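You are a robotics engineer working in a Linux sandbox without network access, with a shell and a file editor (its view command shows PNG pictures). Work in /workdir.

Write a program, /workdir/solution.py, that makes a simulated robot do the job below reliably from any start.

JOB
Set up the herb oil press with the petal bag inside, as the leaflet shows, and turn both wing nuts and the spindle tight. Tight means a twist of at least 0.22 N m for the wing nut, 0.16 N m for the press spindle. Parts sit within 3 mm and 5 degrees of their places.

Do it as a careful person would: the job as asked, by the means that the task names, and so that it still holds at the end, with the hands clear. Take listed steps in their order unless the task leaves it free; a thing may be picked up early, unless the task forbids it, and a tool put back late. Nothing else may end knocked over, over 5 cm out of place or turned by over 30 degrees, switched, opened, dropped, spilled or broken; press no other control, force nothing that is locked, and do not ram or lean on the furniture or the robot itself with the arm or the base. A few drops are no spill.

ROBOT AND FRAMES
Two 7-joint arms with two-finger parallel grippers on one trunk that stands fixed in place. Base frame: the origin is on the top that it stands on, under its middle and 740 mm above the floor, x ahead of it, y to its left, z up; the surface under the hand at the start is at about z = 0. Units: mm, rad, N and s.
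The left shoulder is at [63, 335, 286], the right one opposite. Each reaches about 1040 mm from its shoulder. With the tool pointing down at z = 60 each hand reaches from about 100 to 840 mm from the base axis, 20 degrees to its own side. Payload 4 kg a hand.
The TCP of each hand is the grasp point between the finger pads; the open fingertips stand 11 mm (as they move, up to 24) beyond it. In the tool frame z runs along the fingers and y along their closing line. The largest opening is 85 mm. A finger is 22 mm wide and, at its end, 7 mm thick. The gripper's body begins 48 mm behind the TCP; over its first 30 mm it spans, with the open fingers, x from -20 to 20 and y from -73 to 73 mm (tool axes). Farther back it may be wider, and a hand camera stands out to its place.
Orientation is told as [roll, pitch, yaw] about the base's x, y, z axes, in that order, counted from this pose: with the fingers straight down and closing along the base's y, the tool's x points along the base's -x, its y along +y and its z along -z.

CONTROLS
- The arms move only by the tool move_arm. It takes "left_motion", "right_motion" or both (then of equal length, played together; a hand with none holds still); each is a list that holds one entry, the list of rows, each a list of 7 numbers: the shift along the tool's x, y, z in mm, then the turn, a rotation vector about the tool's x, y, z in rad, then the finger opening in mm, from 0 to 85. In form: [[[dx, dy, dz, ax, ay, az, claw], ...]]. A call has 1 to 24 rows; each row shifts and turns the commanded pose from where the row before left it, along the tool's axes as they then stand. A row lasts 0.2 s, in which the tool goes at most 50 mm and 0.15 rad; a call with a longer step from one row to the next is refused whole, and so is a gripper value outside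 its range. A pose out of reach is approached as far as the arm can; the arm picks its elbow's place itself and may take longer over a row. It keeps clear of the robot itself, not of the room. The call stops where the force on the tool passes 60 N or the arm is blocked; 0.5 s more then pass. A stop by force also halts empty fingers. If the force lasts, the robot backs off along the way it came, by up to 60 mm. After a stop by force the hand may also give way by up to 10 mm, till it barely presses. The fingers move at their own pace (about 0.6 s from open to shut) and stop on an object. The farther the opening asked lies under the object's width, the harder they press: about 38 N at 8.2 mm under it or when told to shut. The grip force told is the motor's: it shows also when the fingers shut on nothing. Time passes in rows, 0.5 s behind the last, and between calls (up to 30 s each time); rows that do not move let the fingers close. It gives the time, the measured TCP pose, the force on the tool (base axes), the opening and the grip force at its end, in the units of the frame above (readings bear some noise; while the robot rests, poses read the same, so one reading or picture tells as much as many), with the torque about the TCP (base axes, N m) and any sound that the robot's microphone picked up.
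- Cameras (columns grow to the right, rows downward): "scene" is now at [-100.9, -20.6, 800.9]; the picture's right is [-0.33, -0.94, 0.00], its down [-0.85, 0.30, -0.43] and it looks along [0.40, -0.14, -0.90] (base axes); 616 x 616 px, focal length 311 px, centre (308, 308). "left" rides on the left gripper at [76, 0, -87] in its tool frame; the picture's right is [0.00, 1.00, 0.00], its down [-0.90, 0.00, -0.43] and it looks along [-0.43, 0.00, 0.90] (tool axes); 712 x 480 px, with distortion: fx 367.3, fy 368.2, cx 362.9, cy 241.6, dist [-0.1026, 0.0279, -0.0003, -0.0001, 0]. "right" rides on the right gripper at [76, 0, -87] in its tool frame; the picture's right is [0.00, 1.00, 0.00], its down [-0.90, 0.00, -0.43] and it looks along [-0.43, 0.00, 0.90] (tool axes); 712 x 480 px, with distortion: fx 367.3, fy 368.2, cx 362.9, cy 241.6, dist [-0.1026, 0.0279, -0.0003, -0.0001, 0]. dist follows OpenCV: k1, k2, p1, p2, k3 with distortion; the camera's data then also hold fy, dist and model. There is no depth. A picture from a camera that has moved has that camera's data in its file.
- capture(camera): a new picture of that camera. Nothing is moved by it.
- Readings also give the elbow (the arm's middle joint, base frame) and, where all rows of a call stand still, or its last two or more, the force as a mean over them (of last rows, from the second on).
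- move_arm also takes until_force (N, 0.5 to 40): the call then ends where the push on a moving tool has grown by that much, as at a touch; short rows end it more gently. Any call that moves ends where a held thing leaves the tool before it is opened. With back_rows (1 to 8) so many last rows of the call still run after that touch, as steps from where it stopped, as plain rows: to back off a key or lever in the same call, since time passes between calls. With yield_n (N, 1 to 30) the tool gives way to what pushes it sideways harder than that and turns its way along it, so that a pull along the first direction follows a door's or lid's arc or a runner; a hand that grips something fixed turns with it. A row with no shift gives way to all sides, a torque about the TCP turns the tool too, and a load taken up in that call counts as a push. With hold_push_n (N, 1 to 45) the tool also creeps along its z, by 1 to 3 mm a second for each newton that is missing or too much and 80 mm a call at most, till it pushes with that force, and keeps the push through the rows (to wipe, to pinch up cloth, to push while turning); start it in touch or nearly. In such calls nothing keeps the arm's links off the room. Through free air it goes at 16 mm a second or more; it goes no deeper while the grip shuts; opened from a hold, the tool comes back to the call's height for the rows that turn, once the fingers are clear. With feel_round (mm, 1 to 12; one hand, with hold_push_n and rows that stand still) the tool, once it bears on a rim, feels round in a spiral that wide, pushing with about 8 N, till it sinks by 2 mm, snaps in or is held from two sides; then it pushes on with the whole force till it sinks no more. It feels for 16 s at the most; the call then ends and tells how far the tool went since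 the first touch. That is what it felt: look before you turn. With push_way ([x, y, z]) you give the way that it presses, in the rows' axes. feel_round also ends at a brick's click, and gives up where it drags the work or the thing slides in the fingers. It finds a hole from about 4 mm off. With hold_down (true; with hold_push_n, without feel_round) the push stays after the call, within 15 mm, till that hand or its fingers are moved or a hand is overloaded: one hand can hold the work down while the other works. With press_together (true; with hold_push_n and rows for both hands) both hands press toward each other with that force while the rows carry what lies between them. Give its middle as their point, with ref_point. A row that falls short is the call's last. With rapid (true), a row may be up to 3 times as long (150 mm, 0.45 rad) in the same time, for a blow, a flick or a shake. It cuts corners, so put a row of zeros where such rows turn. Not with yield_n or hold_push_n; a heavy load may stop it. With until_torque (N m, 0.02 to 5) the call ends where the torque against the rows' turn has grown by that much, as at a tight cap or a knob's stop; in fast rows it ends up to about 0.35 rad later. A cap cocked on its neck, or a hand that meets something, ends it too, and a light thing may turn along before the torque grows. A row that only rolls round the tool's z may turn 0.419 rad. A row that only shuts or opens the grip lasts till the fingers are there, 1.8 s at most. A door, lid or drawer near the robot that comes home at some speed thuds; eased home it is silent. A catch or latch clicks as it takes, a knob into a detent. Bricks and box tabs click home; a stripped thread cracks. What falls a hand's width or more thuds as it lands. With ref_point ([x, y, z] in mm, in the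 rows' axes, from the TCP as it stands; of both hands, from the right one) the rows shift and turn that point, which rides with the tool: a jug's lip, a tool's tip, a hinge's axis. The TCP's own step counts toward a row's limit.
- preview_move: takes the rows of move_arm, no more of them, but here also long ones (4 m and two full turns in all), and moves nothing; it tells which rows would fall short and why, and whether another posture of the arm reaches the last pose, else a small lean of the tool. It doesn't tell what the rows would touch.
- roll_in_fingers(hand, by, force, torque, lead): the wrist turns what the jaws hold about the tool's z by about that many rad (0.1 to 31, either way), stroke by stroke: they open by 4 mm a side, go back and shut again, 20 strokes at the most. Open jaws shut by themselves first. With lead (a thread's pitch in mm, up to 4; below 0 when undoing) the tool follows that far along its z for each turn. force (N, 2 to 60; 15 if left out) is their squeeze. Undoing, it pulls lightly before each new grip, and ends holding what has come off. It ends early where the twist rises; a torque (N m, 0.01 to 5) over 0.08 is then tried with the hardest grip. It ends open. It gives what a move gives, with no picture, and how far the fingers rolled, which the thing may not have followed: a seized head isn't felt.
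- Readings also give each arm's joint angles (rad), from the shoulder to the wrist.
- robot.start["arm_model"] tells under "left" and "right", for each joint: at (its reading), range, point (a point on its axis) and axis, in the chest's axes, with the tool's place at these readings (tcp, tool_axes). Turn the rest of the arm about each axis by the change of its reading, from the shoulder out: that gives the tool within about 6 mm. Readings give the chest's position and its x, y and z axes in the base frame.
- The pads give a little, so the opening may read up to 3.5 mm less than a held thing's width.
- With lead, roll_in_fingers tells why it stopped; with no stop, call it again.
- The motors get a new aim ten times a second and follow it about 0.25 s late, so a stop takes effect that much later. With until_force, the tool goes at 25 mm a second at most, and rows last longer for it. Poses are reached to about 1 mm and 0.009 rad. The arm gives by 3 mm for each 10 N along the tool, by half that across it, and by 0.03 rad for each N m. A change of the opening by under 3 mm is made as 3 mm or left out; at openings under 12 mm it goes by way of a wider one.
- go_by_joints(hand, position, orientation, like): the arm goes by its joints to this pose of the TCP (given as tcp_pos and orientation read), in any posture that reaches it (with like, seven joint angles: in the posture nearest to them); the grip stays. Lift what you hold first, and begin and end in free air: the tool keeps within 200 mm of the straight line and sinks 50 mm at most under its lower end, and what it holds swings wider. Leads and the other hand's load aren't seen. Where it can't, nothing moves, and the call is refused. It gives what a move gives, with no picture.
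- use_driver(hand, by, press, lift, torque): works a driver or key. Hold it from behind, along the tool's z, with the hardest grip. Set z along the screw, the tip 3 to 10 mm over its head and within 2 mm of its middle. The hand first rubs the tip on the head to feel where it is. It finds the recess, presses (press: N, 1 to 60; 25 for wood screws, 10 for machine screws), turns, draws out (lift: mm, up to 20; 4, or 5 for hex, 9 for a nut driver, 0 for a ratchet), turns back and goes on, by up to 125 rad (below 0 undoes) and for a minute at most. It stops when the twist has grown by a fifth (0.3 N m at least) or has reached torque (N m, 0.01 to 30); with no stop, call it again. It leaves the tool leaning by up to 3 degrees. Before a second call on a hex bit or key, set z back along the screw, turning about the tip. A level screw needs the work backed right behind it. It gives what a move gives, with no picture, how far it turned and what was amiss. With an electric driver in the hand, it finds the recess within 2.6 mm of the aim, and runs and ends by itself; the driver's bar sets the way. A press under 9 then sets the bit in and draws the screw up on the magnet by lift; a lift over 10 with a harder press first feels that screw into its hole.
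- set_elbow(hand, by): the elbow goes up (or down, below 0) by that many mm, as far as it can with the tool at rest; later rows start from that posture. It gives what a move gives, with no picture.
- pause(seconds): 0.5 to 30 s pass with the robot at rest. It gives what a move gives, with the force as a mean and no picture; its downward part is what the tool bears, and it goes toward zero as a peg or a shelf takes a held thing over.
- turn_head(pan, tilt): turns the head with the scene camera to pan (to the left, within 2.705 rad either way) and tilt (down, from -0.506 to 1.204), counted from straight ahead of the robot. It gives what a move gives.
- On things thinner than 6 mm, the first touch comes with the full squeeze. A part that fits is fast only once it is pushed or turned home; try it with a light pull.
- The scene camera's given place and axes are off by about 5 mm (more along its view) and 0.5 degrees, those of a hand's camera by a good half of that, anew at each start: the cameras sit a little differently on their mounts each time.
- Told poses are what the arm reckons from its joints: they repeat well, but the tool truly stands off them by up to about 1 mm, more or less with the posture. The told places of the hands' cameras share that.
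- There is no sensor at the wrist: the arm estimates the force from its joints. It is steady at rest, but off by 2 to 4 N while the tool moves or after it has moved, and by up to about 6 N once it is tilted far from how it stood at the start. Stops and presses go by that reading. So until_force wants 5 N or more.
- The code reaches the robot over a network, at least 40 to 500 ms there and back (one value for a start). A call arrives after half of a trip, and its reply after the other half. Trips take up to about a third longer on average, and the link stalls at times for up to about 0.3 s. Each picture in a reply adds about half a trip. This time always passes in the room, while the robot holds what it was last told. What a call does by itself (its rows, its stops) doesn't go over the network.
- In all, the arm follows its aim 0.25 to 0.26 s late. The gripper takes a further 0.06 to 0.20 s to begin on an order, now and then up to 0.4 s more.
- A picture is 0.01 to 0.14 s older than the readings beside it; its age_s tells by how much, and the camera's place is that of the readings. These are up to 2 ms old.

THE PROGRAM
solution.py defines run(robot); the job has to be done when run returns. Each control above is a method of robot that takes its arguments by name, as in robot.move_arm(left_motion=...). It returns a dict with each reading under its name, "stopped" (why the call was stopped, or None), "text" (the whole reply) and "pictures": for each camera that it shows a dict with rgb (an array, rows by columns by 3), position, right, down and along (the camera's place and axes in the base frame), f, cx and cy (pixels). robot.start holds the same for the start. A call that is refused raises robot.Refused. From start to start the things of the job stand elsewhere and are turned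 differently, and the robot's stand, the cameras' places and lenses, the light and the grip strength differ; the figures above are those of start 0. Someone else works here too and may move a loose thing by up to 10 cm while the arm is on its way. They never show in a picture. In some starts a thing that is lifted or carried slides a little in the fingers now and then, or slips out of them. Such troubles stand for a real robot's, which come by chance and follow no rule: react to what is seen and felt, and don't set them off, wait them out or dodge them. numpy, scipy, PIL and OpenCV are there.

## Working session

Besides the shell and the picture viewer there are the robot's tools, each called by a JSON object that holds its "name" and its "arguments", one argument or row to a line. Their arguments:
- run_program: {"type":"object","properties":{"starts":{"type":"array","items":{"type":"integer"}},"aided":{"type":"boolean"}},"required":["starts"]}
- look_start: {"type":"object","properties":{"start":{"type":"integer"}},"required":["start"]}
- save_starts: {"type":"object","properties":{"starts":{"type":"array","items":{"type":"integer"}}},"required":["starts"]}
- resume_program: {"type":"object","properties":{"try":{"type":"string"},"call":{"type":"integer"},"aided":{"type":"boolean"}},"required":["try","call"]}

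Start 0 reads:
time_s: 0.0
left_tcp_pos: [542.4, -32.6, 284.2]
left_orientation: [0.0, 0.0, 0.0]
left_force: [0.0, 0.0, 0.0]
left_torque: [0.0, 0.0, 0.0]
left_opening: 85.0
left_grasp_force: 0.1
left_joint angles: [0.567, 0.768, -0.201, 0.801, 0.14, 1.583, 2.429]
left_elbow: [309.0, 178.0, 589.1]
right_tcp_pos: [437.8, -480.9, 294.0]
right_orientation: [0.0, 0.0, 0.0]
right_force: [0.0, 0.0, 0.0]
right_torque: [0.0, 0.0, 0.0]
right_opening: 85.0
right_grasp_force: 0.1
right_joint angles: [0.216, 0.3, 0.803, 1.627, -0.222, 1.309, -2.52]
right_elbow: [186.9, -310.0, 686.0]
chest position: [-0.1, 0.1, 285.8]
chest axes: [[1.0, -0.0004, 0.0], [0.0004, 1.0, 0.0], [0.0, 0.0, 1.0]]
head pan, tilt: [-0.335, 1.129]
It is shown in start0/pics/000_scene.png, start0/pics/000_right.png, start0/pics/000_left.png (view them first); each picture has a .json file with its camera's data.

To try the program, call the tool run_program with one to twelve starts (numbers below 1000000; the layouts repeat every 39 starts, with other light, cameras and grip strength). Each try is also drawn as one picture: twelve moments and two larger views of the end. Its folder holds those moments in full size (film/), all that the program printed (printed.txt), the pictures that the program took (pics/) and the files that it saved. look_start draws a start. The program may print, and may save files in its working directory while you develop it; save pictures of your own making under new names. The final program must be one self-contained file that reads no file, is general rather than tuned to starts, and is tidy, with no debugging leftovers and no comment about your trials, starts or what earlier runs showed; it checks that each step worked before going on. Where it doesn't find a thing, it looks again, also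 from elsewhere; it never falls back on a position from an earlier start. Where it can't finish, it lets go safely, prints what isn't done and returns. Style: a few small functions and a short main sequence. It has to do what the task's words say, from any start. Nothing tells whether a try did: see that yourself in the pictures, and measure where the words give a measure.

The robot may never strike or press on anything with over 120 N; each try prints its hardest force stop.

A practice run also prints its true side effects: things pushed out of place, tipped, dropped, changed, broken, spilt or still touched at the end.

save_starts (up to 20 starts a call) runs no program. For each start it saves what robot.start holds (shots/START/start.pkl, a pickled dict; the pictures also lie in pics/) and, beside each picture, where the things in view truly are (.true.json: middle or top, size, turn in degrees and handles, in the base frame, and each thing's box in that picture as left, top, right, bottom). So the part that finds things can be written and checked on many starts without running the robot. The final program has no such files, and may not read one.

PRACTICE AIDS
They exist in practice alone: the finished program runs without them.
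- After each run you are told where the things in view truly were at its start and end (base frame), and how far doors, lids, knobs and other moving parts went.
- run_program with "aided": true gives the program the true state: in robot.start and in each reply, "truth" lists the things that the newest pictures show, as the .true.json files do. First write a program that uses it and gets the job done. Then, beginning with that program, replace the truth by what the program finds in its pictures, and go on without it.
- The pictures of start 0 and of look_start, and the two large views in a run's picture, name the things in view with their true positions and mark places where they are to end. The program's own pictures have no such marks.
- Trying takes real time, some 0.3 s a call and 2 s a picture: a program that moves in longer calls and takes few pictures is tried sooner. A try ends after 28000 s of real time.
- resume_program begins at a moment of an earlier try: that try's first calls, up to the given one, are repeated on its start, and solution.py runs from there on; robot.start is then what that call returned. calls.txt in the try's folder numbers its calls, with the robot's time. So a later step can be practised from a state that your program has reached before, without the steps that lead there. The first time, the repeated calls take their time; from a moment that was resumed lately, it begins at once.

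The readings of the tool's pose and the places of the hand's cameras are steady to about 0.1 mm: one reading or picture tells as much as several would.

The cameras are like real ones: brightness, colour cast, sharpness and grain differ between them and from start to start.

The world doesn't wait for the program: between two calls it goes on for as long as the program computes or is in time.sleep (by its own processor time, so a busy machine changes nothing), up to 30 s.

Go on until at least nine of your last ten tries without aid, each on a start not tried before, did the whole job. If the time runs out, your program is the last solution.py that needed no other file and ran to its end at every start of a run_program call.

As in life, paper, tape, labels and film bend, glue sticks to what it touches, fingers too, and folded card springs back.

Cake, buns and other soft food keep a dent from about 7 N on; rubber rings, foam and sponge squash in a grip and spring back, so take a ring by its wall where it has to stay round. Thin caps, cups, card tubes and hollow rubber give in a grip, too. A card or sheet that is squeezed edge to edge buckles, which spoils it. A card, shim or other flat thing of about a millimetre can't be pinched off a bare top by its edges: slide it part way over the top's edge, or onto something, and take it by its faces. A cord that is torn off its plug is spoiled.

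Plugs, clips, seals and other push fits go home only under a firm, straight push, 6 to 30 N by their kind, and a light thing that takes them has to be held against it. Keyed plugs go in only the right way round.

```bash
cd /workdir; ls -laR . | head -50; cat start0/pics/*.json; nproc; free -g; python3 -V; pip list 2>/dev/null
```

```text
.:
total 16
drwxr-xr-x  4 agent agent 4096 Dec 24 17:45 .
drwxr-xr-x 22 root  root  4096 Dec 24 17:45 ..
drwxr-xr-x  2 agent agent 4096 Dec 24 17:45 pics
drwxr-xr-x  3 agent agent 4096 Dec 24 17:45 start0

./pics:
total 8
drwxr-xr-x 2 agent agent 4096 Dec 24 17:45 .
drwxr-xr-x 4 agent agent 4096 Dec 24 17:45 ..

./start0:
total 12
drwxr-xr-x 3 agent agent 4096 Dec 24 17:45 .
drwxr-xr-x 4 agent agent 4096 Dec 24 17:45 ..
drwxr-xr-x 2 agent agent 4096 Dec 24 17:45 pics

./start0/pics:
total 1560
drwxr-xr-x 2 agent agent   4096 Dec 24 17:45 .
drwxr-xr-x 3 agent agent   4096 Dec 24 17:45 ..
-rw-r--r-- 1 agent agent    271 Jan  1  1970 000_left.json
-rw-r--r-- 1 agent agent 512544 Jan  1  1970 000_left.png
-rw-r--r-- 1 agent agent    273 Jan  1  1970 000_right.json
-rw-r--r-- 1 agent agent 519057 Jan  1  1970 000_right.png
-rw-r--r-- 1 agent agent    195 Jan  1  1970 000_scene.json
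-rw-r--r-- 1 agent agent 538212 Jan  1  1970 000_scene.png
{"position": [465.5, -32.3, 370.9], "right": [0.0009, 1.0, 0.0006], "down": [0.9025, -0.001, 0.4305], "along": [0.4305, 0.0002, -0.9025], "f": 367.3, "cx": 362.9, "cy": 241.6, "fy": 368.2, "dist": [-0.1026, 0.0279, -0.0003, -0.0001, 0], "model": "radial", "age_s": 0.038}{"position": [360.8, -480.0, 380.3], "right": [0.0004, 1.0, 0.0004], "down": [0.9023, -0.0005, 0.4311], "along": [0.4311, 0.0002, -0.9023], "f": 367.3, "cx": 362.9, "cy": 241.6, "fy": 368.2, "dist": [-0.1026, 0.0279, -0.0003, -0.0001, 0], "model": "radial", "age_s": 0.043}{"position": [-100.9, -20.6, 800.9], "right": [-0.3296, -0.9441, 0.0], "down": [-0.8533, 0.2979, -0.4279], "along": [0.404, -0.141, -0.9038], "f": 311.1, "cx": 308.0, "cy": 308.0, "age_s": 0.035}2
               total        used        free      shared  buff/cache   available
Mem:               3           0           3           0           0           3
Swap:              0           0           0
Python 3.13.15
```

View /workdir/start0/pics/000_scene.png

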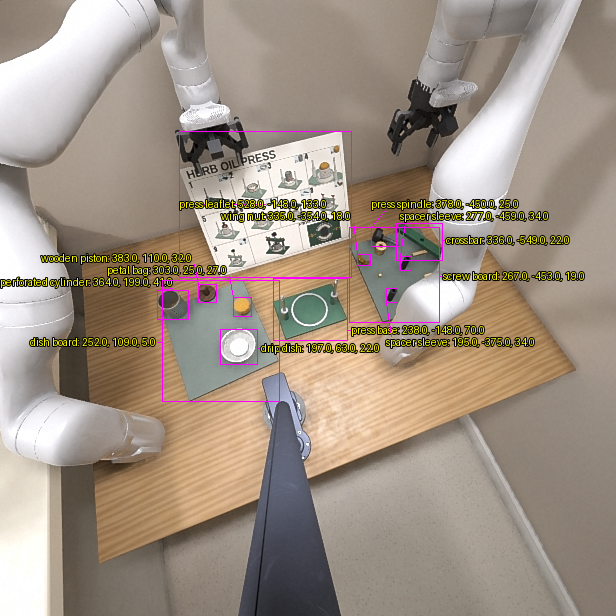

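View /workdir/start0/pics/000_right.png

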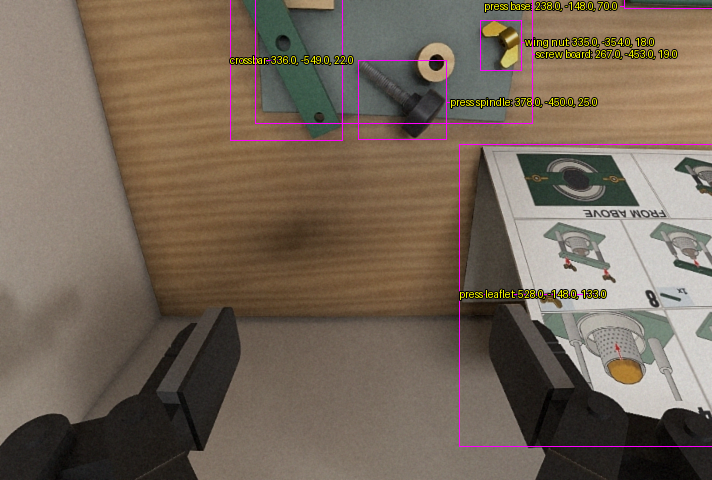

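View /workdir/start0/pics/000_left.png

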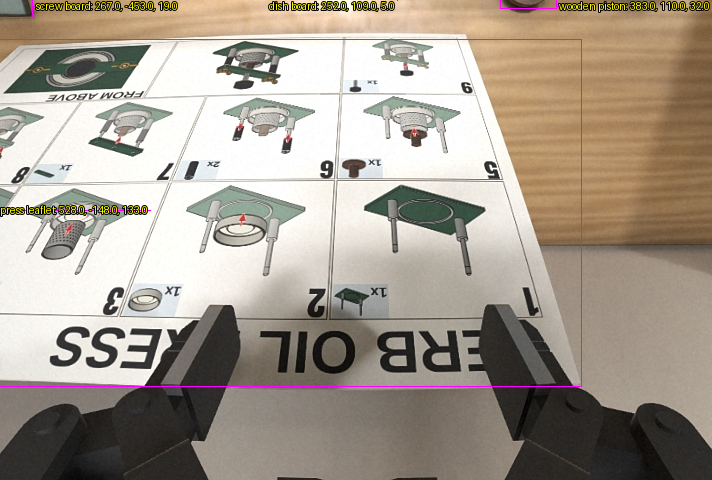

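{"name": "save_starts", "arguments": {
  "starts": [0,1,2,3,4,5,6,7,8,9,10,11,12,13,14,15,16,17,18,19]
}}

```text
shots/0: start.pkl, pics/000_scene.true.json, pics/000_right.true.json, pics/000_left.true.json
shots/1: start.pkl, pics/000_scene.true.json, pics/000_right.true.json, pics/000_left.true.json
shots/2: start.pkl, pics/000_scene.true.json, pics/000_right.true.json, pics/000_left.true.json
shots/3: start.pkl, pics/000_scene.true.json, pics/000_right.true.json, pics/000_left.true.json
shots/4: start.pkl, pics/000_scene.true.json, pics/000_right.true.json, pics/000_left.true.json
shots/5: start.pkl, pics/000_scene.true.json, pics/000_right.true.json, pics/000_left.true.json
shots/6: start.pkl, pics/000_scene.true.json, pics/000_right.true.json, pics/000_left.true.json
shots/7: start.pkl, pics/000_scene.true.json, pics/000_right.true.json, pics/000_left.true.json
shots/8: start.pkl, pics/000_scene.true.json, pics/000_right.true.json, pics/000_left.true.json
shots/9: start.pkl, pics/000_scene.true.json, pics/000_right.true.json, pics/000_left.true.json
shots/10: start.pkl, pics/000_scene.true.json, pics/000_right.true.json, pics/000_left.true.json
shots/11: start.pkl, pics/000_scene.true.json, pics/000_right.true.json, pics/000_left.true.json
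shots/12: start.pkl, pics/000_scene.true.json, pics/000_right.true.json, pics/000_left.true.json
shots/13: start.pkl, pics/000_scene.true.json, pics/000_right.true.json, pics/000_left.true.json
shots/14: start.pkl, pics/000_scene.true.json, pics/000_right.true.json, pics/000_left.true.json
shots/15: start.pkl, pics/000_scene.true.json, pics/000_right.true.json, pics/000_left.true.json
shots/16: start.pkl, pics/000_scene.true.json, pics/000_right.true.json, pics/000_left.true.json
shots/17: start.pkl, pics/000_scene.true.json, pics/000_right.true.json, pics/000_left.true.json
shots/18: start.pkl, pics/000_scene.true.json, pics/000_right.true.json, pics/000_left.true.json
shots/19: start.pkl, pics/000_scene.true.json, pics/000_right.true.json, pics/000_left.true.json
```

{"name": "look_start", "arguments": {
  "start": 1
}}

```text
time_s: 0.0
left_tcp_pos: [443.1, 123.4, 277.3]
left_orientation: [0.0, 0.0, -0.002]
left_force: [0.0, 0.0, 0.0]
left_torque: [0.0, 0.0, 0.0]
left_opening: 85.2
left_grasp_force: 0.0
left_joint angles: [0.026, 0.41, -0.681, 1.539, 0.265, 1.286, 2.402]
left_elbow: [224.0, 332.1, 672.9]
right_tcp_pos: [426.1, -172.6, 351.1]
right_orientation: [0.0, 0.0, 0.0]
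right_force: [0.0, 0.0, 0.0]
right_torque: [0.0, 0.0, 0.0]
right_opening: 85.2
right_grasp_force: 0.1
right_joint angles: [-0.182, 0.295, -0.798, 1.463, 0.209, 1.473, 2.527]
right_elbow: [174.1, -359.0, 690.1]
chest position: [0.1, 0.1, 285.9]
chest axes: [[1.0, -0.0004, 0.0], [0.0004, 1.0, 0.0], [0.0, 0.0, 1.0]]
head pan, tilt: [-0.017, 1.093]
pictures: runs/002_start1/pics/000_scene.png, runs/002_start1/pics/000_right.png, runs/002_start1/pics/000_left.png
```

```bash
cd /workdir; ls -R shots/0 runs; cat shots/0/pics/000_scene.true.json; echo; python3 -c "
import pickle
d=pickle.load(open('shots/0/start.pkl','rb'))
for k,v in d.items():
    if k=='pictures':
        for c,p in v.items(): print(c,{a:(b if a!='rgb' else b.shape) for a,b in p.items()})
    else: print(k,repr(v))
"; python3 -c "import cv2,scipy,numpy,PIL;print(cv2.__version__,scipy.__version__,numpy.__version__,PIL.__version__)"; python3 -c "import matplotlib"; python3 -c "import sklearn"; python3 -c "import torch"; python3 -c "import mujoco"; which gcc
```

```text
runs:
002_start1

runs/002_start1:
pics

runs/002_start1/pics:
000_left.json
000_left.png
000_right.json
000_right.png
000_scene.json
000_scene.png

shots/0:
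pics
start.pkl

shots/0/pics:
000_left.json
000_left.png
000_left.true.json
000_right.json
000_right.png
000_right.true.json
000_scene.json
000_scene.png
000_scene.true.json
{"time_s": 0.0, "things": [{"name": "press base", "centre": [238.0, -148.0, 70.0], "size": [180.0, 120.0, 140.0], "yaw": -90.0, "tilt": 0, "foot_top_z": [0.0, 140.0], "box": [273, 278, 347, 340]}, {"name": "drip dish", "centre": [197.0, 63.0, 22.0], "size": [90.0, 90.0, 26.0], "yaw": -84.0, "tilt": 0, "foot_top_z": [9.0, 35.0], "box": [220, 329, 257, 364]}, {"name": "perforated cylinder", "centre": [364.0, 199.0, 41.0], "size": [58.0, 58.0, 64.0], "yaw": 157.0, "tilt": 0, "foot_top_z": [9.0, 73.0], "box": [157, 290, 188, 319]}, {"name": "petal bag", "centre": [303.0, 25.0, 27.0], "size": [46.0, 46.0, 36.0], "yaw": -8.0, "tilt": 0, "foot_top_z": [9.0, 45.0], "box": [233, 297, 251, 316]}, {"name": "wooden piston", "centre": [383.0, 110.0, 32.0], "size": [50.0, 50.0, 46.0], "yaw": -11.0, "tilt": 0, "foot_top_z": [9.0, 55.0], "box": [198, 284, 216, 302]}, {"name": "crossbar", "centre": [336.0, -549.0, 22.0], "size": [172.0, 30.0, 14.0], "yaw": 23.0, "tilt": 5, "foot_top_z": [7.0, 36.0], "box": [396, 223, 442, 260]}, {"name": "spacer sleeve", "centre": [195.0, -375.0, 34.0], "size": [18.0, 18.0, 50.0], "yaw": -93.0, "tilt": 0, "foot_top_z": [9.0, 59.0], "box": [386, 288, 397, 302]}, {"name": "spacer sleeve", "centre": [277.0, -459.0, 34.0], "size": [18.0, 18.0, 50.0], "yaw": 50.0, "tilt": 0, "foot_top_z": [9.0, 59.0], "box": [400, 256, 411, 270]}, {"name": "wing nut", "centre": [335.0, -354.0, 18.0], "size": [42.0, 18.0, 23.0], "yaw": 34.0, "tilt": 90, "foot_top_z": [4.0, 32.0], "box": [357, 254, 370, 265]}, {"name": "press spindle", "centre": [378.0, -450.0, 25.0], "size": [46.0, 46.0, 84.0], "yaw": -95.0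, "tilt": 75, "foot_top_z": [-11.0, 61.0], "box": [371, 227, 399, 246]}, {"name": "press leaflet", "centre": [528.0, -148.0, 133.0], "size": [420.0, 193.0, 265.0], "yaw": -90.0, "tilt": 0, "foot_top_z": [0.0, 265.0], "box": [179, 131, 351, 277]}, {"name": "screw board", "centre": [267.0, -453.0, 19.0], "size": [240.0, 270.0, 37.0], "yaw": -93.0, "tilt": 0, "foot_top_z": [0.0, 37.0], "box": [349, 227, 439, 322]}, {"name": "dish board", "centre": [252.0, 109.0, 5.0], "size": [240.0, 270.0, 9.0], "yaw": -84.0, "tilt": 0, "foot_top_z": [0.0, 9.0], "box": [162, 280, 279, 401]}]}
stopped None
text 'time_s: 0.0\nleft_tcp_pos: [542.4, -32.6, 284.2]\nleft_orientation: [0.0, 0.0, 0.0]\nleft_force: [0.0, 0.0, 0.0]\nleft_torque: [0.0, 0.0, 0.0]\nleft_opening: 85.0\nleft_grasp_force: 0.1\nleft_joint angles: [0.567, 0.768, -0.201, 0.801, 0.14, 1.583, 2.429]\nleft_elbow: [309.0, 178.0, 589.1]\nright_tcp_pos: [437.8, -480.9, 294.0]\nright_orientation: [0.0, 0.0, 0.0]\nright_force: [0.0, 0.0, 0.0]\nright_torque: [0.0, 0.0, 0.0]\nright_opening: 85.0\nright_grasp_force: 0.1\nright_joint angles: [0.216, 0.3, 0.803, 1.627, -0.222, 1.309, -2.52]\nright_elbow: [186.9, -310.0, 686.0]\nchest position: [-0.1, 0.1, 285.8]\nchest axes: [[1.0, -0.0004, 0.0], [0.0004, 1.0, 0.0], [0.0, 0.0, 1.0]]\nhead pan, tilt: [-0.335, 1.129]'
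time_s 0.0
left_tcp_pos [542.4, -32.6, 284.2]
left_orientation [0.0, 0.0, 0.0]
left_force [0.0, 0.0, 0.0]
left_torque [0.0, 0.0, 0.0]
left_opening 85.0
left_grasp_force 0.1
left_joint angles [0.567, 0.768, -0.201, 0.801, 0.14, 1.583, 2.429]
left_elbow [309.0, 178.0, 589.1]
right_tcp_pos [437.8, -480.9, 294.0]
right_orientation [0.0, 0.0, 0.0]
right_force [0.0, 0.0, 0.0]
right_torque [0.0, 0.0, 0.0]
right_opening 85.0
right_grasp_force 0.1
right_joint angles [0.216, 0.3, 0.803, 1.627, -0.222, 1.309, -2.52]
right_elbow [186.9, -310.0, 686.0]
chest position [-0.1, 0.1, 285.8]
chest axes [[1.0, -0.0004, 0.0], [0.0004, 1.0, 0.0], [0.0, 0.0, 1.0]]
head pan, tilt [-0.335, 1.129]
scene {'position': array([-100.9,  -20.6,  800.9]), 'right': array([-0.3296, -0.9441,  0.    ]), 'down': array([-0.8533,  0.2979, -0.4279]), 'along': array([ 0.404 , -0.141 , -0.9038]), 'f': 311.1, 'cx': 308.0, 'cy': 308.0, 'age_s': 0.035, 'rgb': (616, 616, 3)}
right {'position': array([ 360.8, -480. ,  380.3]), 'right': array([4.e-04, 1.e+00, 4.e-04]), 'down': array([ 9.023e-01, -5.000e-04,  4.311e-01]), 'along': array([ 4.311e-01,  2.000e-04, -9.023e-01]), 'f': 367.3, 'cx': 362.9, 'cy': 241.6, 'fy': 368.2, 'dist': array([-1.026e-01,  2.790e-02, -3.000e-04, -1.000e-04,  0.000e+00]), 'model': 'radial', 'age_s': 0.043, 'rgb': (480, 712, 3)}
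left {'position': array([465.5, -32.3, 370.9]), 'right': array([9.e-04, 1.e+00, 6.e-04]), 'down': array([ 0.9025, -0.001 ,  0.4305]), 'along': array([ 4.305e-01,  2.000e-04, -9.025e-01]), 'f': 367.3, 'cx': 362.9, 'cy': 241.6, 'fy': 368.2, 'dist': array([-1.026e-01,  2.790e-02, -3.000e-04, -1.000e-04,  0.000e+00]), 'model': 'radial', 'age_s': 0.038, 'rgb': (480, 712, 3)}
arm_model {'left': {'at': [0.56793, 0.76864, -0.20106, 0.80041, 0.13928, 1.58266, 2.43002], 'range': [[-3.05433, 3.05433], [-2.19911, 2.19911], [-3.05433, 3.05433], [0.03491, 2.53073], [-3.05433, 3.05433], [-2.04204, 2.04204], [-3.05433, 3.05433]], 'point': [[60.0, 330.0, -128.3], [62.9, 334.5, 0.0], [189.6, 261.2, 151.3], [308.8, 177.8, 303.4], [462.5, 36.9, 306.7], [542.5, -32.4, 308.0], [542.4, -32.5, 140.5]], 'axis': [[0.0, 0.0, -1.0], [0.5379, 0.843, 0.0], [0.586, -0.3739, 0.7189], [0.6481, 0.7488, -0.1389], [0.7572, -0.6531, 0.0118], [0.6532, 0.7572, 0.0], [-0.0001, 0.0, -1.0]], 'slides': [False, False, False, False, False, False, False], 'tcp': [542.4, -32.5, -1.5], 'tool_axes': [[-1.0, 0.0003, 0.0001], [0.0003, 1.0, 0.0], [-0.0001, 0.0, -1.0]]}, 'right': {'at': [0.2166, 0.30002, 0.8025, 1.62665, -0.22235, 1.30865, -2.52026], 'range': [[-3.05433, 3.05433], [-2.19911, 2.19911], [-3.05433, 3.05433], [0.03491, 2.53073], [-3.05433, 3.05433], [-2.04204, 2.04204], [-3.05433, 3.05433]], 'point': [[60.0, -330.0, -128.3], [61.2, -335.2, 0.0], [123.3, -328.1, 201.0], [187.3, -309.5, 400.6], [354.4, -421.4, 345.4], [437.7, -480.8, 318.1], [437.9, -480.7, 150.6]], 'axis': [[0.0, 0.0, 1.0], [-0.2149, 0.9766, 0.0], [-0.2887, -0.0635, -0.9553], [0.5216, 0.8263, -0.2125], [-0.7855, 0.5623, 0.2584], [0.5822, 0.8131, 0.0005], [-0.0009, 0.0, 1.0]], 'slides': [False, False, False, False, False, False, False], 'tcp': [438.0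, -480.7, 8.6], 'tool_axes': [[-1.0, 0.0001, -0.0009], [0.0001, 1.0, 0.0], [0.0009, 0.0, -1.0]]}}
4.12.0 1.16.1 2.3.5 12.3.0Traceback (most recent call last):
  File "<string>", line 1, in <module>
    import matplotlib
ModuleNotFoundError: No module named 'matplotlib'
Traceback (most recent call last):
  File "<string>", line 1, in <module>
    import sklearn
ModuleNotFoundError: No module named 'sklearn'
Traceback (most recent call last):
  File "<string>", line 1, in <module>
    import torch
ModuleNotFoundError: No module named 'torch'
which: no gcc in (/usr/local/sbin:/usr/local/bin:/usr/sbin:/usr/bin:/sbin:/bin)
```

{"name": "save_starts", "arguments": {
  "starts": [20,21,22,23,24,25,26,27,28,29,30,31,32,33,34,35,36,37,38]
}}

```text
shots/20: start.pkl, pics/000_scene.true.json, pics/000_right.true.json, pics/000_left.true.json
shots/21: start.pkl, pics/000_scene.true.json, pics/000_right.true.json, pics/000_left.true.json
shots/22: start.pkl, pics/000_scene.true.json, pics/000_right.true.json, pics/000_left.true.json
shots/23: start.pkl, pics/000_scene.true.json, pics/000_right.true.json, pics/000_left.true.json
shots/24: start.pkl, pics/000_scene.true.json, pics/000_right.true.json, pics/000_left.true.json
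shots/25: start.pkl, pics/000_scene.true.json, pics/000_right.true.json, pics/000_left.true.json
shots/26: start.pkl, pics/000_scene.true.json, pics/000_right.true.json, pics/000_left.true.json
shots/27: start.pkl, pics/000_scene.true.json, pics/000_right.true.json, pics/000_left.true.json
shots/28: start.pkl, pics/000_scene.true.json, pics/000_right.true.json, pics/000_left.true.json
shots/29: start.pkl, pics/000_scene.true.json, pics/000_right.true.json, pics/000_left.true.json
shots/30: start.pkl, pics/000_scene.true.json, pics/000_right.true.json, pics/000_left.true.json
shots/31: start.pkl, pics/000_scene.true.json, pics/000_right.true.json, pics/000_left.true.json
shots/32: start.pkl, pics/000_scene.true.json, pics/000_right.true.json, pics/000_left.true.json
shots/33: start.pkl, pics/000_scene.true.json, pics/000_right.true.json, pics/000_left.true.json
shots/34: start.pkl, pics/000_scene.true.json, pics/000_right.true.json, pics/000_left.true.json
shots/35: start.pkl, pics/000_scene.true.json, pics/000_right.true.json, pics/000_left.true.json
shots/36: start.pkl, pics/000_scene.true.json, pics/000_right.true.json, pics/000_left.true.json
shots/37: start.pkl, pics/000_scene.true.json, pics/000_right.true.json, pics/000_left.true.json
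shots/38: start.pkl, pics/000_scene.true.json, pics/000_right.true.json, pics/000_left.true.json
```

View /workdir/runs/002_start1/pics/000_scene.png

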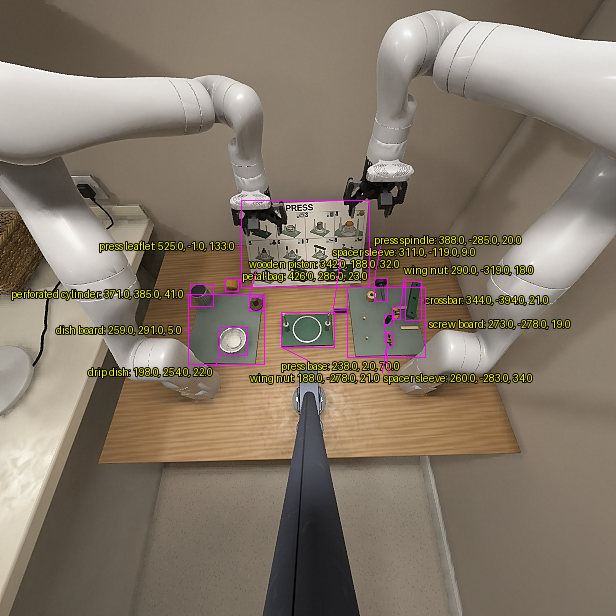

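```bash
cd /workdir; cat > tab.py <<'E'
import json,glob,collections
rows=collections.defaultdict(list)
for s in range(39):
    th={}
    for c in ['scene','left','right']:
        d=json.load(open(f'shots/{s}/pics/000_{c}.true.json'))
        for t in d['things']:
            th[(t['name'],tuple(t['centre']))]=t
    for k,t in th.items(): rows[k[0]].append((s,t))
for n,l in rows.items():
    print(n,len(l),set(tuple(t['size']) for s,t in l), set(k for s,t in l for k in t))
    print('  '+' | '.join(f"{s}: {int(t['centre'][0])},{int(t['centre'][1])},{int(t['centre'][2])} y{int(t['yaw'])} t{t['tilt']}" for s,t in l))
E
python3 tab.py
```

```text
press base 39 {(180.0, 120.0, 140.0)} {'name', 'foot_top_z', 'yaw', 'box', 'tilt', 'centre', 'size'}
  0: 238,-148,70 y-90 t0 | 1: 238,2,70 y-90 t0 | 2: 238,-148,70 y-90 t0 | 3: 238,-48,70 y-90 t0 | 4: 238,-148,70 y-90 t0 | 5: 238,-148,70 y-90 t0 | 6: 238,-148,70 y-90 t0 | 7: 238,-48,70 y-90 t0 | 8: 238,-148,70 y-90 t0 | 9: 238,52,70 y-90 t0 | 10: 238,-98,70 y-90 t0 | 11: 238,52,70 y-90 t0 | 12: 238,-48,70 y-90 t0 | 13: 238,-148,70 y-90 t0 | 14: 238,-148,70 y-90 t0 | 15: 238,-148,70 y-90 t0 | 16: 238,-148,70 y-90 t0 | 17: 238,-98,70 y-90 t0 | 18: 238,-148,70 y-90 t0 | 19: 238,-148,70 y-90 t0 | 20: 238,-148,70 y-90 t0 | 21: 238,-148,70 y-90 t0 | 22: 238,-148,70 y-90 t0 | 23: 238,-48,70 y-90 t0 | 24: 238,-48,70 y-90 t0 | 25: 238,-148,70 y-90 t0 | 26: 238,-48,70 y-90 t0 | 27: 326,46,70 y-6 t0 | 28: 238,-48,70 y-90 t0 | 29: 238,-148,70 y-90 t0 | 30: 255,-152,70 y-4 t0 | 31: 238,-148,70 y-90 t0 | 32: 238,-148,70 y-90 t0 | 33: 238,-148,70 y-90 t0 | 34: 238,-148,70 y-90 t0 | 35: 238,-98,70 y-90 t0 | 36: 238,-48,70 y-90 t0 | 37: 238,-148,70 y-90 t0 | 38: 238,-48,70 y-90 t0
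drip dish 39 {(90.0, 90.0, 26.0)} {'name', 'foot_top_z', 'yaw', 'tilt', 'centre', 'size'}
  0: 197,63,22 y-84 t0 | 1: 198,254,22 y-92 t0 | 2: 190,104,22 y-94 t0 | 3: 205,197,22 y-92 t0 | 4: 209,107,22 y-82 t0 | 5: 189,99,22 y-88 t0 | 6: 191,113,22 y-100 t0 | 7: 212,199,22 y-87 t0 | 8: 184,115,22 y-94 t0 | 9: 216,303,22 y-88 t0 | 10: 202,137,22 y-88 t0 | 11: 202,346,22 y-95 t0 | 12: 210,194,22 y-90 t0 | 13: 180,112,22 y-98 t0 | 14: 192,100,22 y-86 t0 | 15: 185,98,22 y-99 t0 | 16: 185,88,22 y-81 t0 | 17: 194,138,22 y-93 t0 | 18: 200,92,22 y-82 t0 | 19: 213,92,22 y-90 t0 | 20: 198,67,22 y-82 t0 | 21: 177,88,22 y-93 t0 | 22: 199,80,22 y-80 t0 | 23: 198,194,22 y-91 t0 | 24: 197,204,22 y-90 t0 | 25: 178,93,22 y-98 t0 | 26: 199,197,22 y-89 t0 | 27: 281,297,22 y-90 t0 | 28: 213,192,22 y-90 t0 | 29: 180,98,22 y-98 t0 | 30: 200,90,22 y-89 t0 | 31: 183,90,22 y-89 t0 | 32: 186,83,22 y-92 t0 | 33: 193,112,22 y-97 t0 | 34: 197,84,22 y-87 t0 | 35: 212,147,22 y-89 t0 | 36: 206,196,22 y-89 t0 | 37: 191,106,22 y-97 t0 | 38: 213,192,22 y-90 t0
perforated cylinder 39 {(58.0, 58.0, 64.0)} {'name', 'foot_top_z', 'yaw', 'tilt', 'centre', 'size'}
  0: 364,199,41 y157 t0 | 1: 371,385,41 y-10 t0 | 2: 208,203,41 y-94 t0 | 3: 218,297,41 y-92 t0 | 4: 377,260,41 y104 t0 | 5: 195,199,41 y-88 t0 | 6: 219,210,41 y-100 t0 | 7: 218,299,41 y-87 t0 | 8: 201,214,41 y-94 t0 | 9: 354,367,41 y85 t0 | 10: 209,237,41 y-88 t0 | 11: 221,445,41 y-95 t0 | 12: 221,294,41 y-90 t0 | 13: 203,210,41 y-98 t0 | 14: 194,201,41 y-86 t0 | 15: 211,195,41 y-99 t0 | 16: 180,188,41 y-81 t0 | 17: 209,237,41 y-93 t0 | 18: 403,155,38 y-118 t15 | 19: 403,240,38 y57 t15 | 20: 401,130,38 y116 t14 | 21: 193,187,41 y-93 t0 | 22: 263,264,39 y-90 t17 | 23: 209,294,41 y-91 t0 | 24: 207,304,41 y-90 t0 | 25: 202,190,41 y-98 t0 | 26: 207,297,41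 y-89 t0 | 27: 384,394,41 y-6 t0 | 28: 223,292,41 y-90 t0 | 29: 380,166,41 y81 t0 | 30: 208,190,41 y-89 t0 | 31: 285,185,41 y82 t0 | 32: 200,183,41 y-92 t0 | 33: 215,210,41 y-97 t0 | 34: 202,184,41 y-87 t0 | 35: 220,247,41 y-89 t0 | 36: 214,297,41 y-89 t0 | 37: 213,205,41 y-97 t0 | 38: 223,292,41 y-90 t0
petal bag 39 {(46.0, 46.0, 36.0)} {'name', 'foot_top_z', 'yaw', 'box', 'tilt', 'centre', 'size'}
  0: 303,25,27 y-8 t0 | 1: 426,286,23 y-108 t78 | 2: 403,159,23 y47 t23 | 3: 332,213,27 y-65 t0 | 4: 350,143,27 y-111 t0 | 5: 325,176,27 y-84 t0 | 6: 307,82,27 y-100 t0 | 7: 392,306,27 y-173 t0 | 8: 336,86,27 y123 t0 | 9: 305,449,27 y-72 t0 | 10: 332,84,27 y-63 t0 | 11: 325,416,27 y-69 t0 | 12: 376,166,27 y5 t0 | 13: 289,35,27 y-173 t0 | 14: 370,48,27 y-73 t0 | 15: 309,27,27 y87 t0 | 16: 388,144,23 y60 t22 | 17: 367,204,27 y90 t0 | 18: 299,247,27 y68 t0 | 19: 385,0,23 y-121 t27 | 20: 300,114,27 y-160 t0 | 21: 345,135,27 y-30 t0 | 22: 327,185,27 y83 t0 | 23: 368,79,23 y52 t78 | 24: 350,197,27 y-62 t0 | 25: 322,24,27 y76 t0 | 26: 424,354,23 y-81 t78 | 27: 465,496,23 y-5 t100 | 28: 308,223,27 y-176 t0 | 29: 306,44,27 y100 t0 | 30: 351,56,27 y152 t0 | 31: 348,71,27 y16 t0 | 32: 291,32,27 y31 t0 | 33: 319,56,27 y-86 t0 | 34: 306,162,27 y129 t0 | 35: 381,135,27 y-176 t0 | 36: 380,105,23 y-97 t21 | 37: 364,60,27 y85 t0 | 38: 350,383,23 y-56 t78
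wooden piston 39 {(50.0, 50.0, 46.0)} {'name', 'foot_top_z', 'yaw', 'box', 'tilt', 'centre', 'size'}
  0: 383,110,32 y-11 t0 | 1: 342,188,32 y10 t0 | 2: 367,266,29 y-151 t16 | 3: 343,338,32 y107 t0 | 4: 296,215,32 y-78 t0 | 5: 339,251,32 y149 t0 | 6: 383,226,32 y-123 t0 | 7: 375,116,30 y-31 t21 | 8: 319,258,32 y-24 t0 | 9: 416,458,30 y48 t22 | 10: 410,208,29 y-50 t16 | 11: 337,244,30 y3 t23 | 12: 321,317,32 y83 t0 | 13: 393,133,29 y126 t17 | 14: 311,153,32 y7 t0 | 15: 319,223,32 y64 t0 | 16: 310,254,32 y-170 t0 | 17: 333,288,32 y-51 t0 | 18: 380,41,32 y-178 t0 | 19: 315,247,32 y178 t0 | 20: 327,225,32 y2 t0 | 21: 328,221,32 y33 t0 | 22: 354,14,30 y165 t20 | 23: 338,281,32 y-174 t0 | 24: 368,331,32 y125 t0 | 25: 311,140,32 y-149 t0 | 26: 340,209,32 y-40 t0 | 27: 402,270,32 y-70 t0 | 28: 348,317,32 y-59 t0 | 29: 306,212,32 y4 t0 | 30: 331,266,29 y153 t17 | 31: 368,145,32 y-74 t0 | 32: 379,116,32 y-16 t0 | 33: 353,193,32 y41 t0 | 34: 370,242,32 y-176 t0 | 35: 418,226,29 y-116 t17 | 36: 384,321,32 y75 t0 | 37: 353,175,32 y13 t0 | 38: 359,149,32 y67 t0
crossbar 39 {(172.0, 30.0, 14.0)} {'name', 'foot_top_z', 'yaw', 'box', 'tilt', 'centre', 'size'}
  0: 336,-549,22 y23 t5 | 1: 344,-394,21 y-23 t11 | 2: 273,-508,24 y0 t0 | 3: 273,-408,24 y0 t0 | 4: 273,-508,24 y0 t0 | 5: 392,-443,16 y89 t0 | 6: 273,-508,24 y0 t0 | 7: 273,-408,24 y0 t0 | 8: 273,-508,24 y0 t0 | 9: 276,-310,24 y4 t0 | 10: 373,-461,19 y-34 t5 | 11: 273,-308,24 y0 t0 | 12: 333,-378,23 y-170 t5 | 13: 273,-508,24 y0 t0 | 14: 273,-508,24 y0 t0 | 15: 273,-508,24 y0 t0 | 16: 351,-539,16 y84 t0 | 17: 273,-458,24 y0 t0 | 18: 306,-510,23 y78 t17 | 19: 273,-508,24 y0 t0 | 20: 273,-508,24 y0 t0 | 21: 267,-508,24 y0 t0 | 22: 349,-548,13 y178 t26 | 23: 378,-435,16 y-156 t0 | 24: 332,-458,13 y176 t17 | 25: 330,-508,23 y161 t5 |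 26: 339,-448,20 y-28 t9 | 27: 373,-308,24 y0 t0 | 28: 337,-440,23 y-147 t5 | 29: 273,-508,24 y0 t0 | 30: 331,-545,20 y-125 t19 | 31: 319,-545,23 y-24 t13 | 32: 273,-508,24 y0 t0 | 33: 273,-508,24 y0 t0 | 34: 365,-537,20 y-162 t5 | 35: 273,-458,24 y0 t0 | 36: 357,-447,15 y-163 t13 | 37: 273,-508,24 y0 t0 | 38: 274,-409,24 y-2 t0
spacer sleeve 78 {(18.0, 18.0, 50.0)} {'name', 'foot_top_z', 'yaw', 'box', 'tilt', 'centre', 'size'}
  0: 195,-375,34 y-93 t0 | 0: 277,-459,34 y50 t0 | 1: 311,-119,9 y-180 t90 | 1: 260,-283,34 y25 t0 | 2: 387,-513,34 y-85 t0 | 2: 398,-393,34 y104 t0 | 3: 310,-263,34 y118 t0 | 3: 339,-336,34 y-107 t0 | 4: 287,-580,9 y0 t90 | 4: 451,-411,9 y-93 t90 | 5: 197,-346,34 y-92 t0 | 5: 308,-402,34 y-127 t0 | 6: 356,-452,34 y-35 t0 | 6: 273,-353,34 y-90 t0 | 7: 370,-219,34 y-112 t0 | 7: 386,-364,34 y-167 t0 | 8: 324,-448,34 y-94 t0 | 8: 305,-577,9 y-2 t90 | 9: 398,-277,34 y-135 t0 | 9: 315,-380,9 y14 t90 | 10: 316,-268,34 y38 t0 | 10: 270,-283,34 y-89 t0 | 11: 348,-381,9 y0 t90 | 11: 395,-292,34 y-151 t0 | 12: 394,-201,34 y-32 t0 | 12: 279,-223,34 y-92 t0 | 13: 198,-353,34 y-90 t0 | 13: 322,-400,34 y62 t0 | 14: 288,-299,25 y82 t0 | 14: 399,-322,34 y113 t0 | 15: 375,-339,34 y-3 t0 | 15: 320,-332,34 y-37 t0 | 16: 323,-339,34 y100 t0 | 16: 289,-398,34 y-172 t0 | 17: 282,-381,34 y160 t0 | 17: 315,-223,9 y-180 t90 | 18: 368,-430,34 y-63 t0 | 18: 376,-533,34 y95 t0 | 19: 331,-434,34 y89 t0 | 19: 407,-377,34 y-173 t0 | 20: 198,-353,34 y-90 t0 | 20: 395,-377,34 y122 t0 | 21: 349,-312,34 y-56 t0 | 21: 306,-282,9 y-7 t90 | 22: 370,-446,34 y-152 t0 | 22: 333,-449,34 y19 t0 | 23: 388,-183,9 y179 t90 | 23: 311,-182,9 y0 t90 | 24: 375,-395,34 y54 t0 | 24: 267,-378,34 y-17 t0 | 25: 401,-282,9 y-176 t90 | 25: 397,-436,34 y-138 t0 | 26: 246,-371,34 y8 t0 | 26: 351,-366,34 y-107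 t0 | 27: 387,-270,34 y-178 t0 | 27: 402,-123,34 y-179 t0 | 28: 203,-281,34 y-90 t0 | 28: 301,-204,9 y3 t90 | 29: 198,-353,34 y-90 t0 | 29: 391,-315,34 y-147 t0 | 30: 198,-353,34 y-90 t0 | 30: 303,-279,9 y1 t90 | 31: 362,-327,34 y-92 t0 | 31: 401,-350,34 y-80 t0 | 32: 371,-458,34 y-85 t0 | 32: 319,-369,34 y-141 t0 | 33: 368,-311,34 y92 t0 | 33: 309,-453,34 y168 t0 | 34: 349,-331,34 y166 t0 | 34: 387,-340,34 y-126 t0 | 35: 287,-416,34 y109 t0 | 35: 351,-265,34 y160 t0 | 36: 391,-230,34 y113 t0 | 36: 330,-231,34 y-176 t0 | 37: 290,-458,34 y-54 t0 | 37: 273,-353,34 y-90 t0 | 38: 304,-214,34 y-26 t0 | 38: 400,-226,34 y-54 t0
wing nut 68 {(42.0, 18.0, 23.0)} {'name', 'foot_top_z', 'yaw', 'box', 'tilt', 'centre', 'size'}
  0: 335,-354,18 y34 t90 | 1: 188,-278,21 y0 t0 | 1: 290,-319,18 y179 t90 | 2: 382,-451,18 y-30 t90 | 3: 188,-328,21 y0 t0 | 3: 338,-454,11 y173 t81 | 4: 281,-451,18 y33 t90 | 5: 322,-548,18 y-27 t104 | 5: 332,-454,18 y-23 t90 | 6: 266,-457,18 y46 t90 | 6: 418,-456,9 y-8 t90 | 7: 397,-330,18 y1 t90 | 7: 397,-265,18 y-36 t90 | 8: 188,-428,21 y0 t0 | 8: 253,-460,18 y-111 t90 | 9: 186,-235,21 y4 t0 | 9: 298,-262,18 y-158 t90 | 10: 186,-360,21 y1 t0 | 10: 363,-266,18 y-122 t90 | 11: 305,-247,18 y-8 t90 | 11: 403,-158,18 y-105 t90 | 12: 191,-295,21 y-2 t0 | 12: 419,-291,13 y-39 t66 | 13: 305,-313,18 y16 t90 | 13: 314,-438,18 y-7 t90 | 14: 387,-458,18 y-3 t90 | 14: 386,-391,18 y71 t90 | 15: 273,-428,21 y0 t0 | 16: 188,-428,21 y0 t0 | 16: 250,-467,18 y63 t90 | 17: 188,-378,21 y0 t0 | 17: 302,-295,18 y149 t90 | 18: 416,-472,9 y-13 t90 | 19: 273,-428,21 y0 t0 | 20: 392,-448,18 y58 t90 | 20: 323,-391,18 y56 t90 | 21: 303,-554,11 y-170 t82 | 22: 189,-414,21 y-2 t0 | 22: 362,-324,18 y-7 t90 | 23: 300,-330,18 y-89 t90 | 23: 320,-248,18 y78 t90 | 24: 188,-328,21 y0 t0 | 24: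 355,-242,18 y-14 t90 | 25: 188,-428,21 y0 t0 | 25: 322,-323,18 y-96 t90 | 26: 276,-332,18 y173 t90 | 26: 408,-369,18 y172 t91 | 27: 436,-259,18 y103 t90 | 27: 419,-166,18 y163 t90 | 28: 193,-356,21 y0 t0 | 28: 278,-357,21 y0 t0 | 29: 327,-449,18 y-102 t90 | 29: 388,-457,18 y-104 t90 | 30: 188,-428,21 y0 t0 | 30: 371,-322,18 y-106 t90 | 31: 307,-330,18 y145 t90 | 32: 286,-561,9 y137 t90 | 33: 304,-297,9 y-82 t90 | 33: 388,-359,18 y153 t90 | 34: 359,-469,18 y159 t90 | 35: 188,-378,21 y0 t0 | 35: 273,-378,21 y0 t0 | 36: 192,-329,21 y2 t0 | 36: 320,-336,18 y116 t90 | 37: 376,-454,18 y-162 t90 | 37: 336,-330,18 y-2 t90 | 38: 192,-326,21 y-2 t0 | 38: 347,-218,18 y94 t90
press spindle 39 {(46.0, 46.0, 84.0)} {'name', 'foot_top_z', 'yaw', 'box', 'tilt', 'centre', 'size'}
  0: 378,-450,25 y-95 t75 | 1: 388,-285,20 y-91 t83 | 2: 357,-297,21 y96 t67 | 3: 420,-327,21 y-52 t67 | 4: 384,-371,25 y-104 t75 | 5: 295,-279,20 y130 t83 | 6: 420,-386,21 y77 t67 | 7: 322,-230,25 y-17 t75 | 8: 423,-296,24 y-2 t94 | 9: 349,-147,25 y-170 t75 | 10: 378,-328,25 y59 t75 | 11: 394,-222,22 y-36 t69 | 12: 319,-253,25 y-94 t75 | 13: 396,-431,25 y-112 t75 | 14: 328,-347,25 y19 t75 | 15: 334,-430,25 y148 t75 | 16: 358,-388,51 y180 t0 | 17: 410,-388,21 y5 t67 | 18: 355,-352,25 y64 t75 | 19: 357,-311,21 y42 t67 | 20: 316,-312,21 y120 t67 | 21: 299,-399,25 y96 t75 | 22: 361,-380,51 y178 t0 | 23: 349,-351,25 y179 t75 | 24: 354,-325,25 y-171 t75 | 25: 358,-388,51 y180 t0 | 26: 441,-339,20 y-43 t83 | 27: 483,-100,21 y85 t67 | 28: 351,-294,25 y68 t75 | 29: 320,-364,25 y30 t75 | 30: 321,-404,25 y-138 t75 | 31: 420,-405,21 y13 t67 | 32: 295,-268,16 y112 t75 | 33: 405,-451,20 y170 t83 | 34: 315,-392,25 y161 t75 | 35: 358,-338,51 y180 t0 | 36: 415,-315,21 y18 t67 | 37: 302,-407,25 y-117 t75 | 38: 439,-331,20 y36 t83
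press leaflet 39 {(420.0, 193.0, 265.0)} {'name', 'foot_top_z', 'yaw', 'box', 'tilt', 'centre', 'size'}
  0: 528,-148,133 y-90 t0 | 1: 525,-1,133 y-89 t0 | 2: 528,-212,133 y-89 t0 | 3: 533,-27,133 y-90 t0 | 4: 533,-165,133 y-89 t0 | 5: 521,-44,133 y-90 t0 | 6: 526,-53,133 y-89 t0 | 7: 528,-48,133 y-90 t0 | 8: 528,-148,133 y-90 t0 | 9: 528,52,133 y-90 t0 | 10: 528,-98,133 y-90 t0 | 11: 528,52,133 y-90 t0 | 12: 528,-48,133 y-90 t0 | 13: 523,-140,133 y-90 t0 | 14: 527,-136,133 y-89 t0 | 15: 529,-100,133 y-89 t0 | 16: 530,-109,133 y-90 t0 | 17: 529,-39,133 y-88 t0 | 18: 534,-163,133 y-90 t0 | 19: 533,-134,133 y-90 t0 | 20: 526,-151,133 y-89 t0 | 21: 520,-67,133 y-90 t0 | 22: 528,-148,133 y-90 t0 | 23: 528,-48,133 y-90 t0 | 24: 524,-44,133 y-90 t0 | 25: 528,-148,133 y-90 t0 | 26: 534,-36,133 y-90 t0 | 27: 631,12,133 y-90 t0 | 28: 534,-136,133 y-89 t0 | 29: 528,-148,133 y-90 t0 | 30: 530,-166,133 y-89 t0 | 31: 528,-148,133 y-90 t0 | 32: 526,-152,133 y-91 t0 | 33: 527,-88,133 y-91 t0 | 34: 524,-137,133 y-89 t0 | 35: 525,-98,133 y-91 t0 | 36: 528,-48,133 y-90 t0 | 37: 528,-159,133 y-90 t0 | 38: 528,-48,133 y-90 t0
screw board 39 {(240.0, 270.0, 37.0)} {'name', 'foot_top_z', 'yaw', 'box', 'tilt', 'centre', 'size'}
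  0: 267,-453,19 y-93 t0 | 1: 273,-278,19 y-90 t0 | 2: 273,-428,19 y-90 t0 | 3: 273,-328,19 y-90 t0 | 4: 273,-428,19 y-90 t0 | 5: 269,-424,19 y-92 t0 | 6: 273,-428,19 y-90 t0 | 7: 273,-328,19 y-90 t0 | 8: 273,-428,19 y-90 t0 | 9: 271,-230,19 y-86 t0 | 10: 271,-358,19 y-89 t0 | 11: 273,-228,19 y-90 t0 | 12: 276,-298,19 y-92 t0 | 13: 273,-428,19 y-90 t0 | 14: 273,-428,19 y-90 t0 | 15: 273,-428,19 y-90 t0 | 16: 273,-428,19 y-90 t0 | 17: 273,-378,19 y-90 t0 | 18: 269,-429,19 y-86 t0 | 19: 273,-428,19 y-90 t0 | 20: 273,-428,19 y-90 t0 | 21: 268,-428,19 y-90 t0 | 22: 274,-417,19 y-92 t0 | 23: 273,-328,19 y-90 t0 | 24: 273,-328,19 y-90 t0 | 25: 273,-428,19 y-90 t0 | 26: 273,-328,19 y-90 t0 | 27: 373,-228,19 y-90 t0 | 28: 278,-357,19 y-90 t0 | 29: 273,-428,19 y-90 t0 | 30: 273,-428,19 y-90 t0 | 31: 278,-432,19 y-91 t0 | 32: 273,-428,19 y-90 t0 | 33: 273,-428,19 y-90 t0 | 34: 269,-435,19 y-90 t0 | 35: 273,-378,19 y-90 t0 | 36: 277,-326,19 y-88 t0 | 37: 273,-428,19 y-90 t0 | 38: 277,-329,19 y-92 t0
dish board 30 {(240.0, 270.0, 9.0)} {'name', 'foot_top_z', 'yaw', 'box', 'tilt', 'centre', 'size'}
  0: 252,109,5 y-84 t0 | 1: 259,291,5 y-92 t0 | 2: 253,140,5 y-94 t0 | 3: 266,235,5 y-92 t0 | 4: 263,155,5 y-82 t0 | 5: 247,141,5 y-88 t0 | 6: 257,142,5 y-100 t0 | 7: 270,242,5 y-87 t0 | 8: 246,150,5 y-94 t0 | 9: 274,344,5 y-88 t0 | 10: 261,178,5 y-88 t0 | 11: 265,380,5 y-95 t0 | 12: 271,234,5 y-90 t0 | 13: 245,144,5 y-98 t0 | 15: 251,128,5 y-99 t0 | 17: 256,174,5 y-93 t0 | 19: 273,132,5 y-90 t0 | 20: 251,115,5 y-82 t0 | 23: 258,233,5 y-91 t0 | 24: 257,244,5 y-90 t0 | 25: 243,124,5 y-98 t0 | 26: 258,238,5 y-89 t0 | 27: 341,337,5 y-90 t0 | 28: 273,232,5 y-90 t0 | 29: 245,129,5 y-98 t0 | 30: 259,131,5 y-89 t0 | 31: 242,132,5 y-89 t0 | 34: 255,127,5 y-87 t0 | 36: 265,238,5 y-89 t0 | 37: 256,139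,5 y-97 t0
```

```bash
cd /workdir; mkdir -p v; python3 -c "
import cv2,numpy as np
for g in range(4):
    ims=[]
    for s in range(g*12,min(39,g*12+12)):
        im=cv2.imread(f'shots/{s}/pics/000_scene.png')[150:430,110:510].copy()
        cv2.putText(im,str(s),(5,20),0,0.7,(0,0,255),2)
        ims.append(im)
    while len(ims)<12: ims.append(ims[0]*0)
    M=np.vstack([np.hstack(ims[i*3:i*3+3]) for i in range(4)])
    cv2.imwrite(f'v/m{g}.png',cv2.resize(M,None,fx=1.3,fy=1.3,interpolation=cv2.INTER_CUBIC))
"
```

```text
(no output)
```

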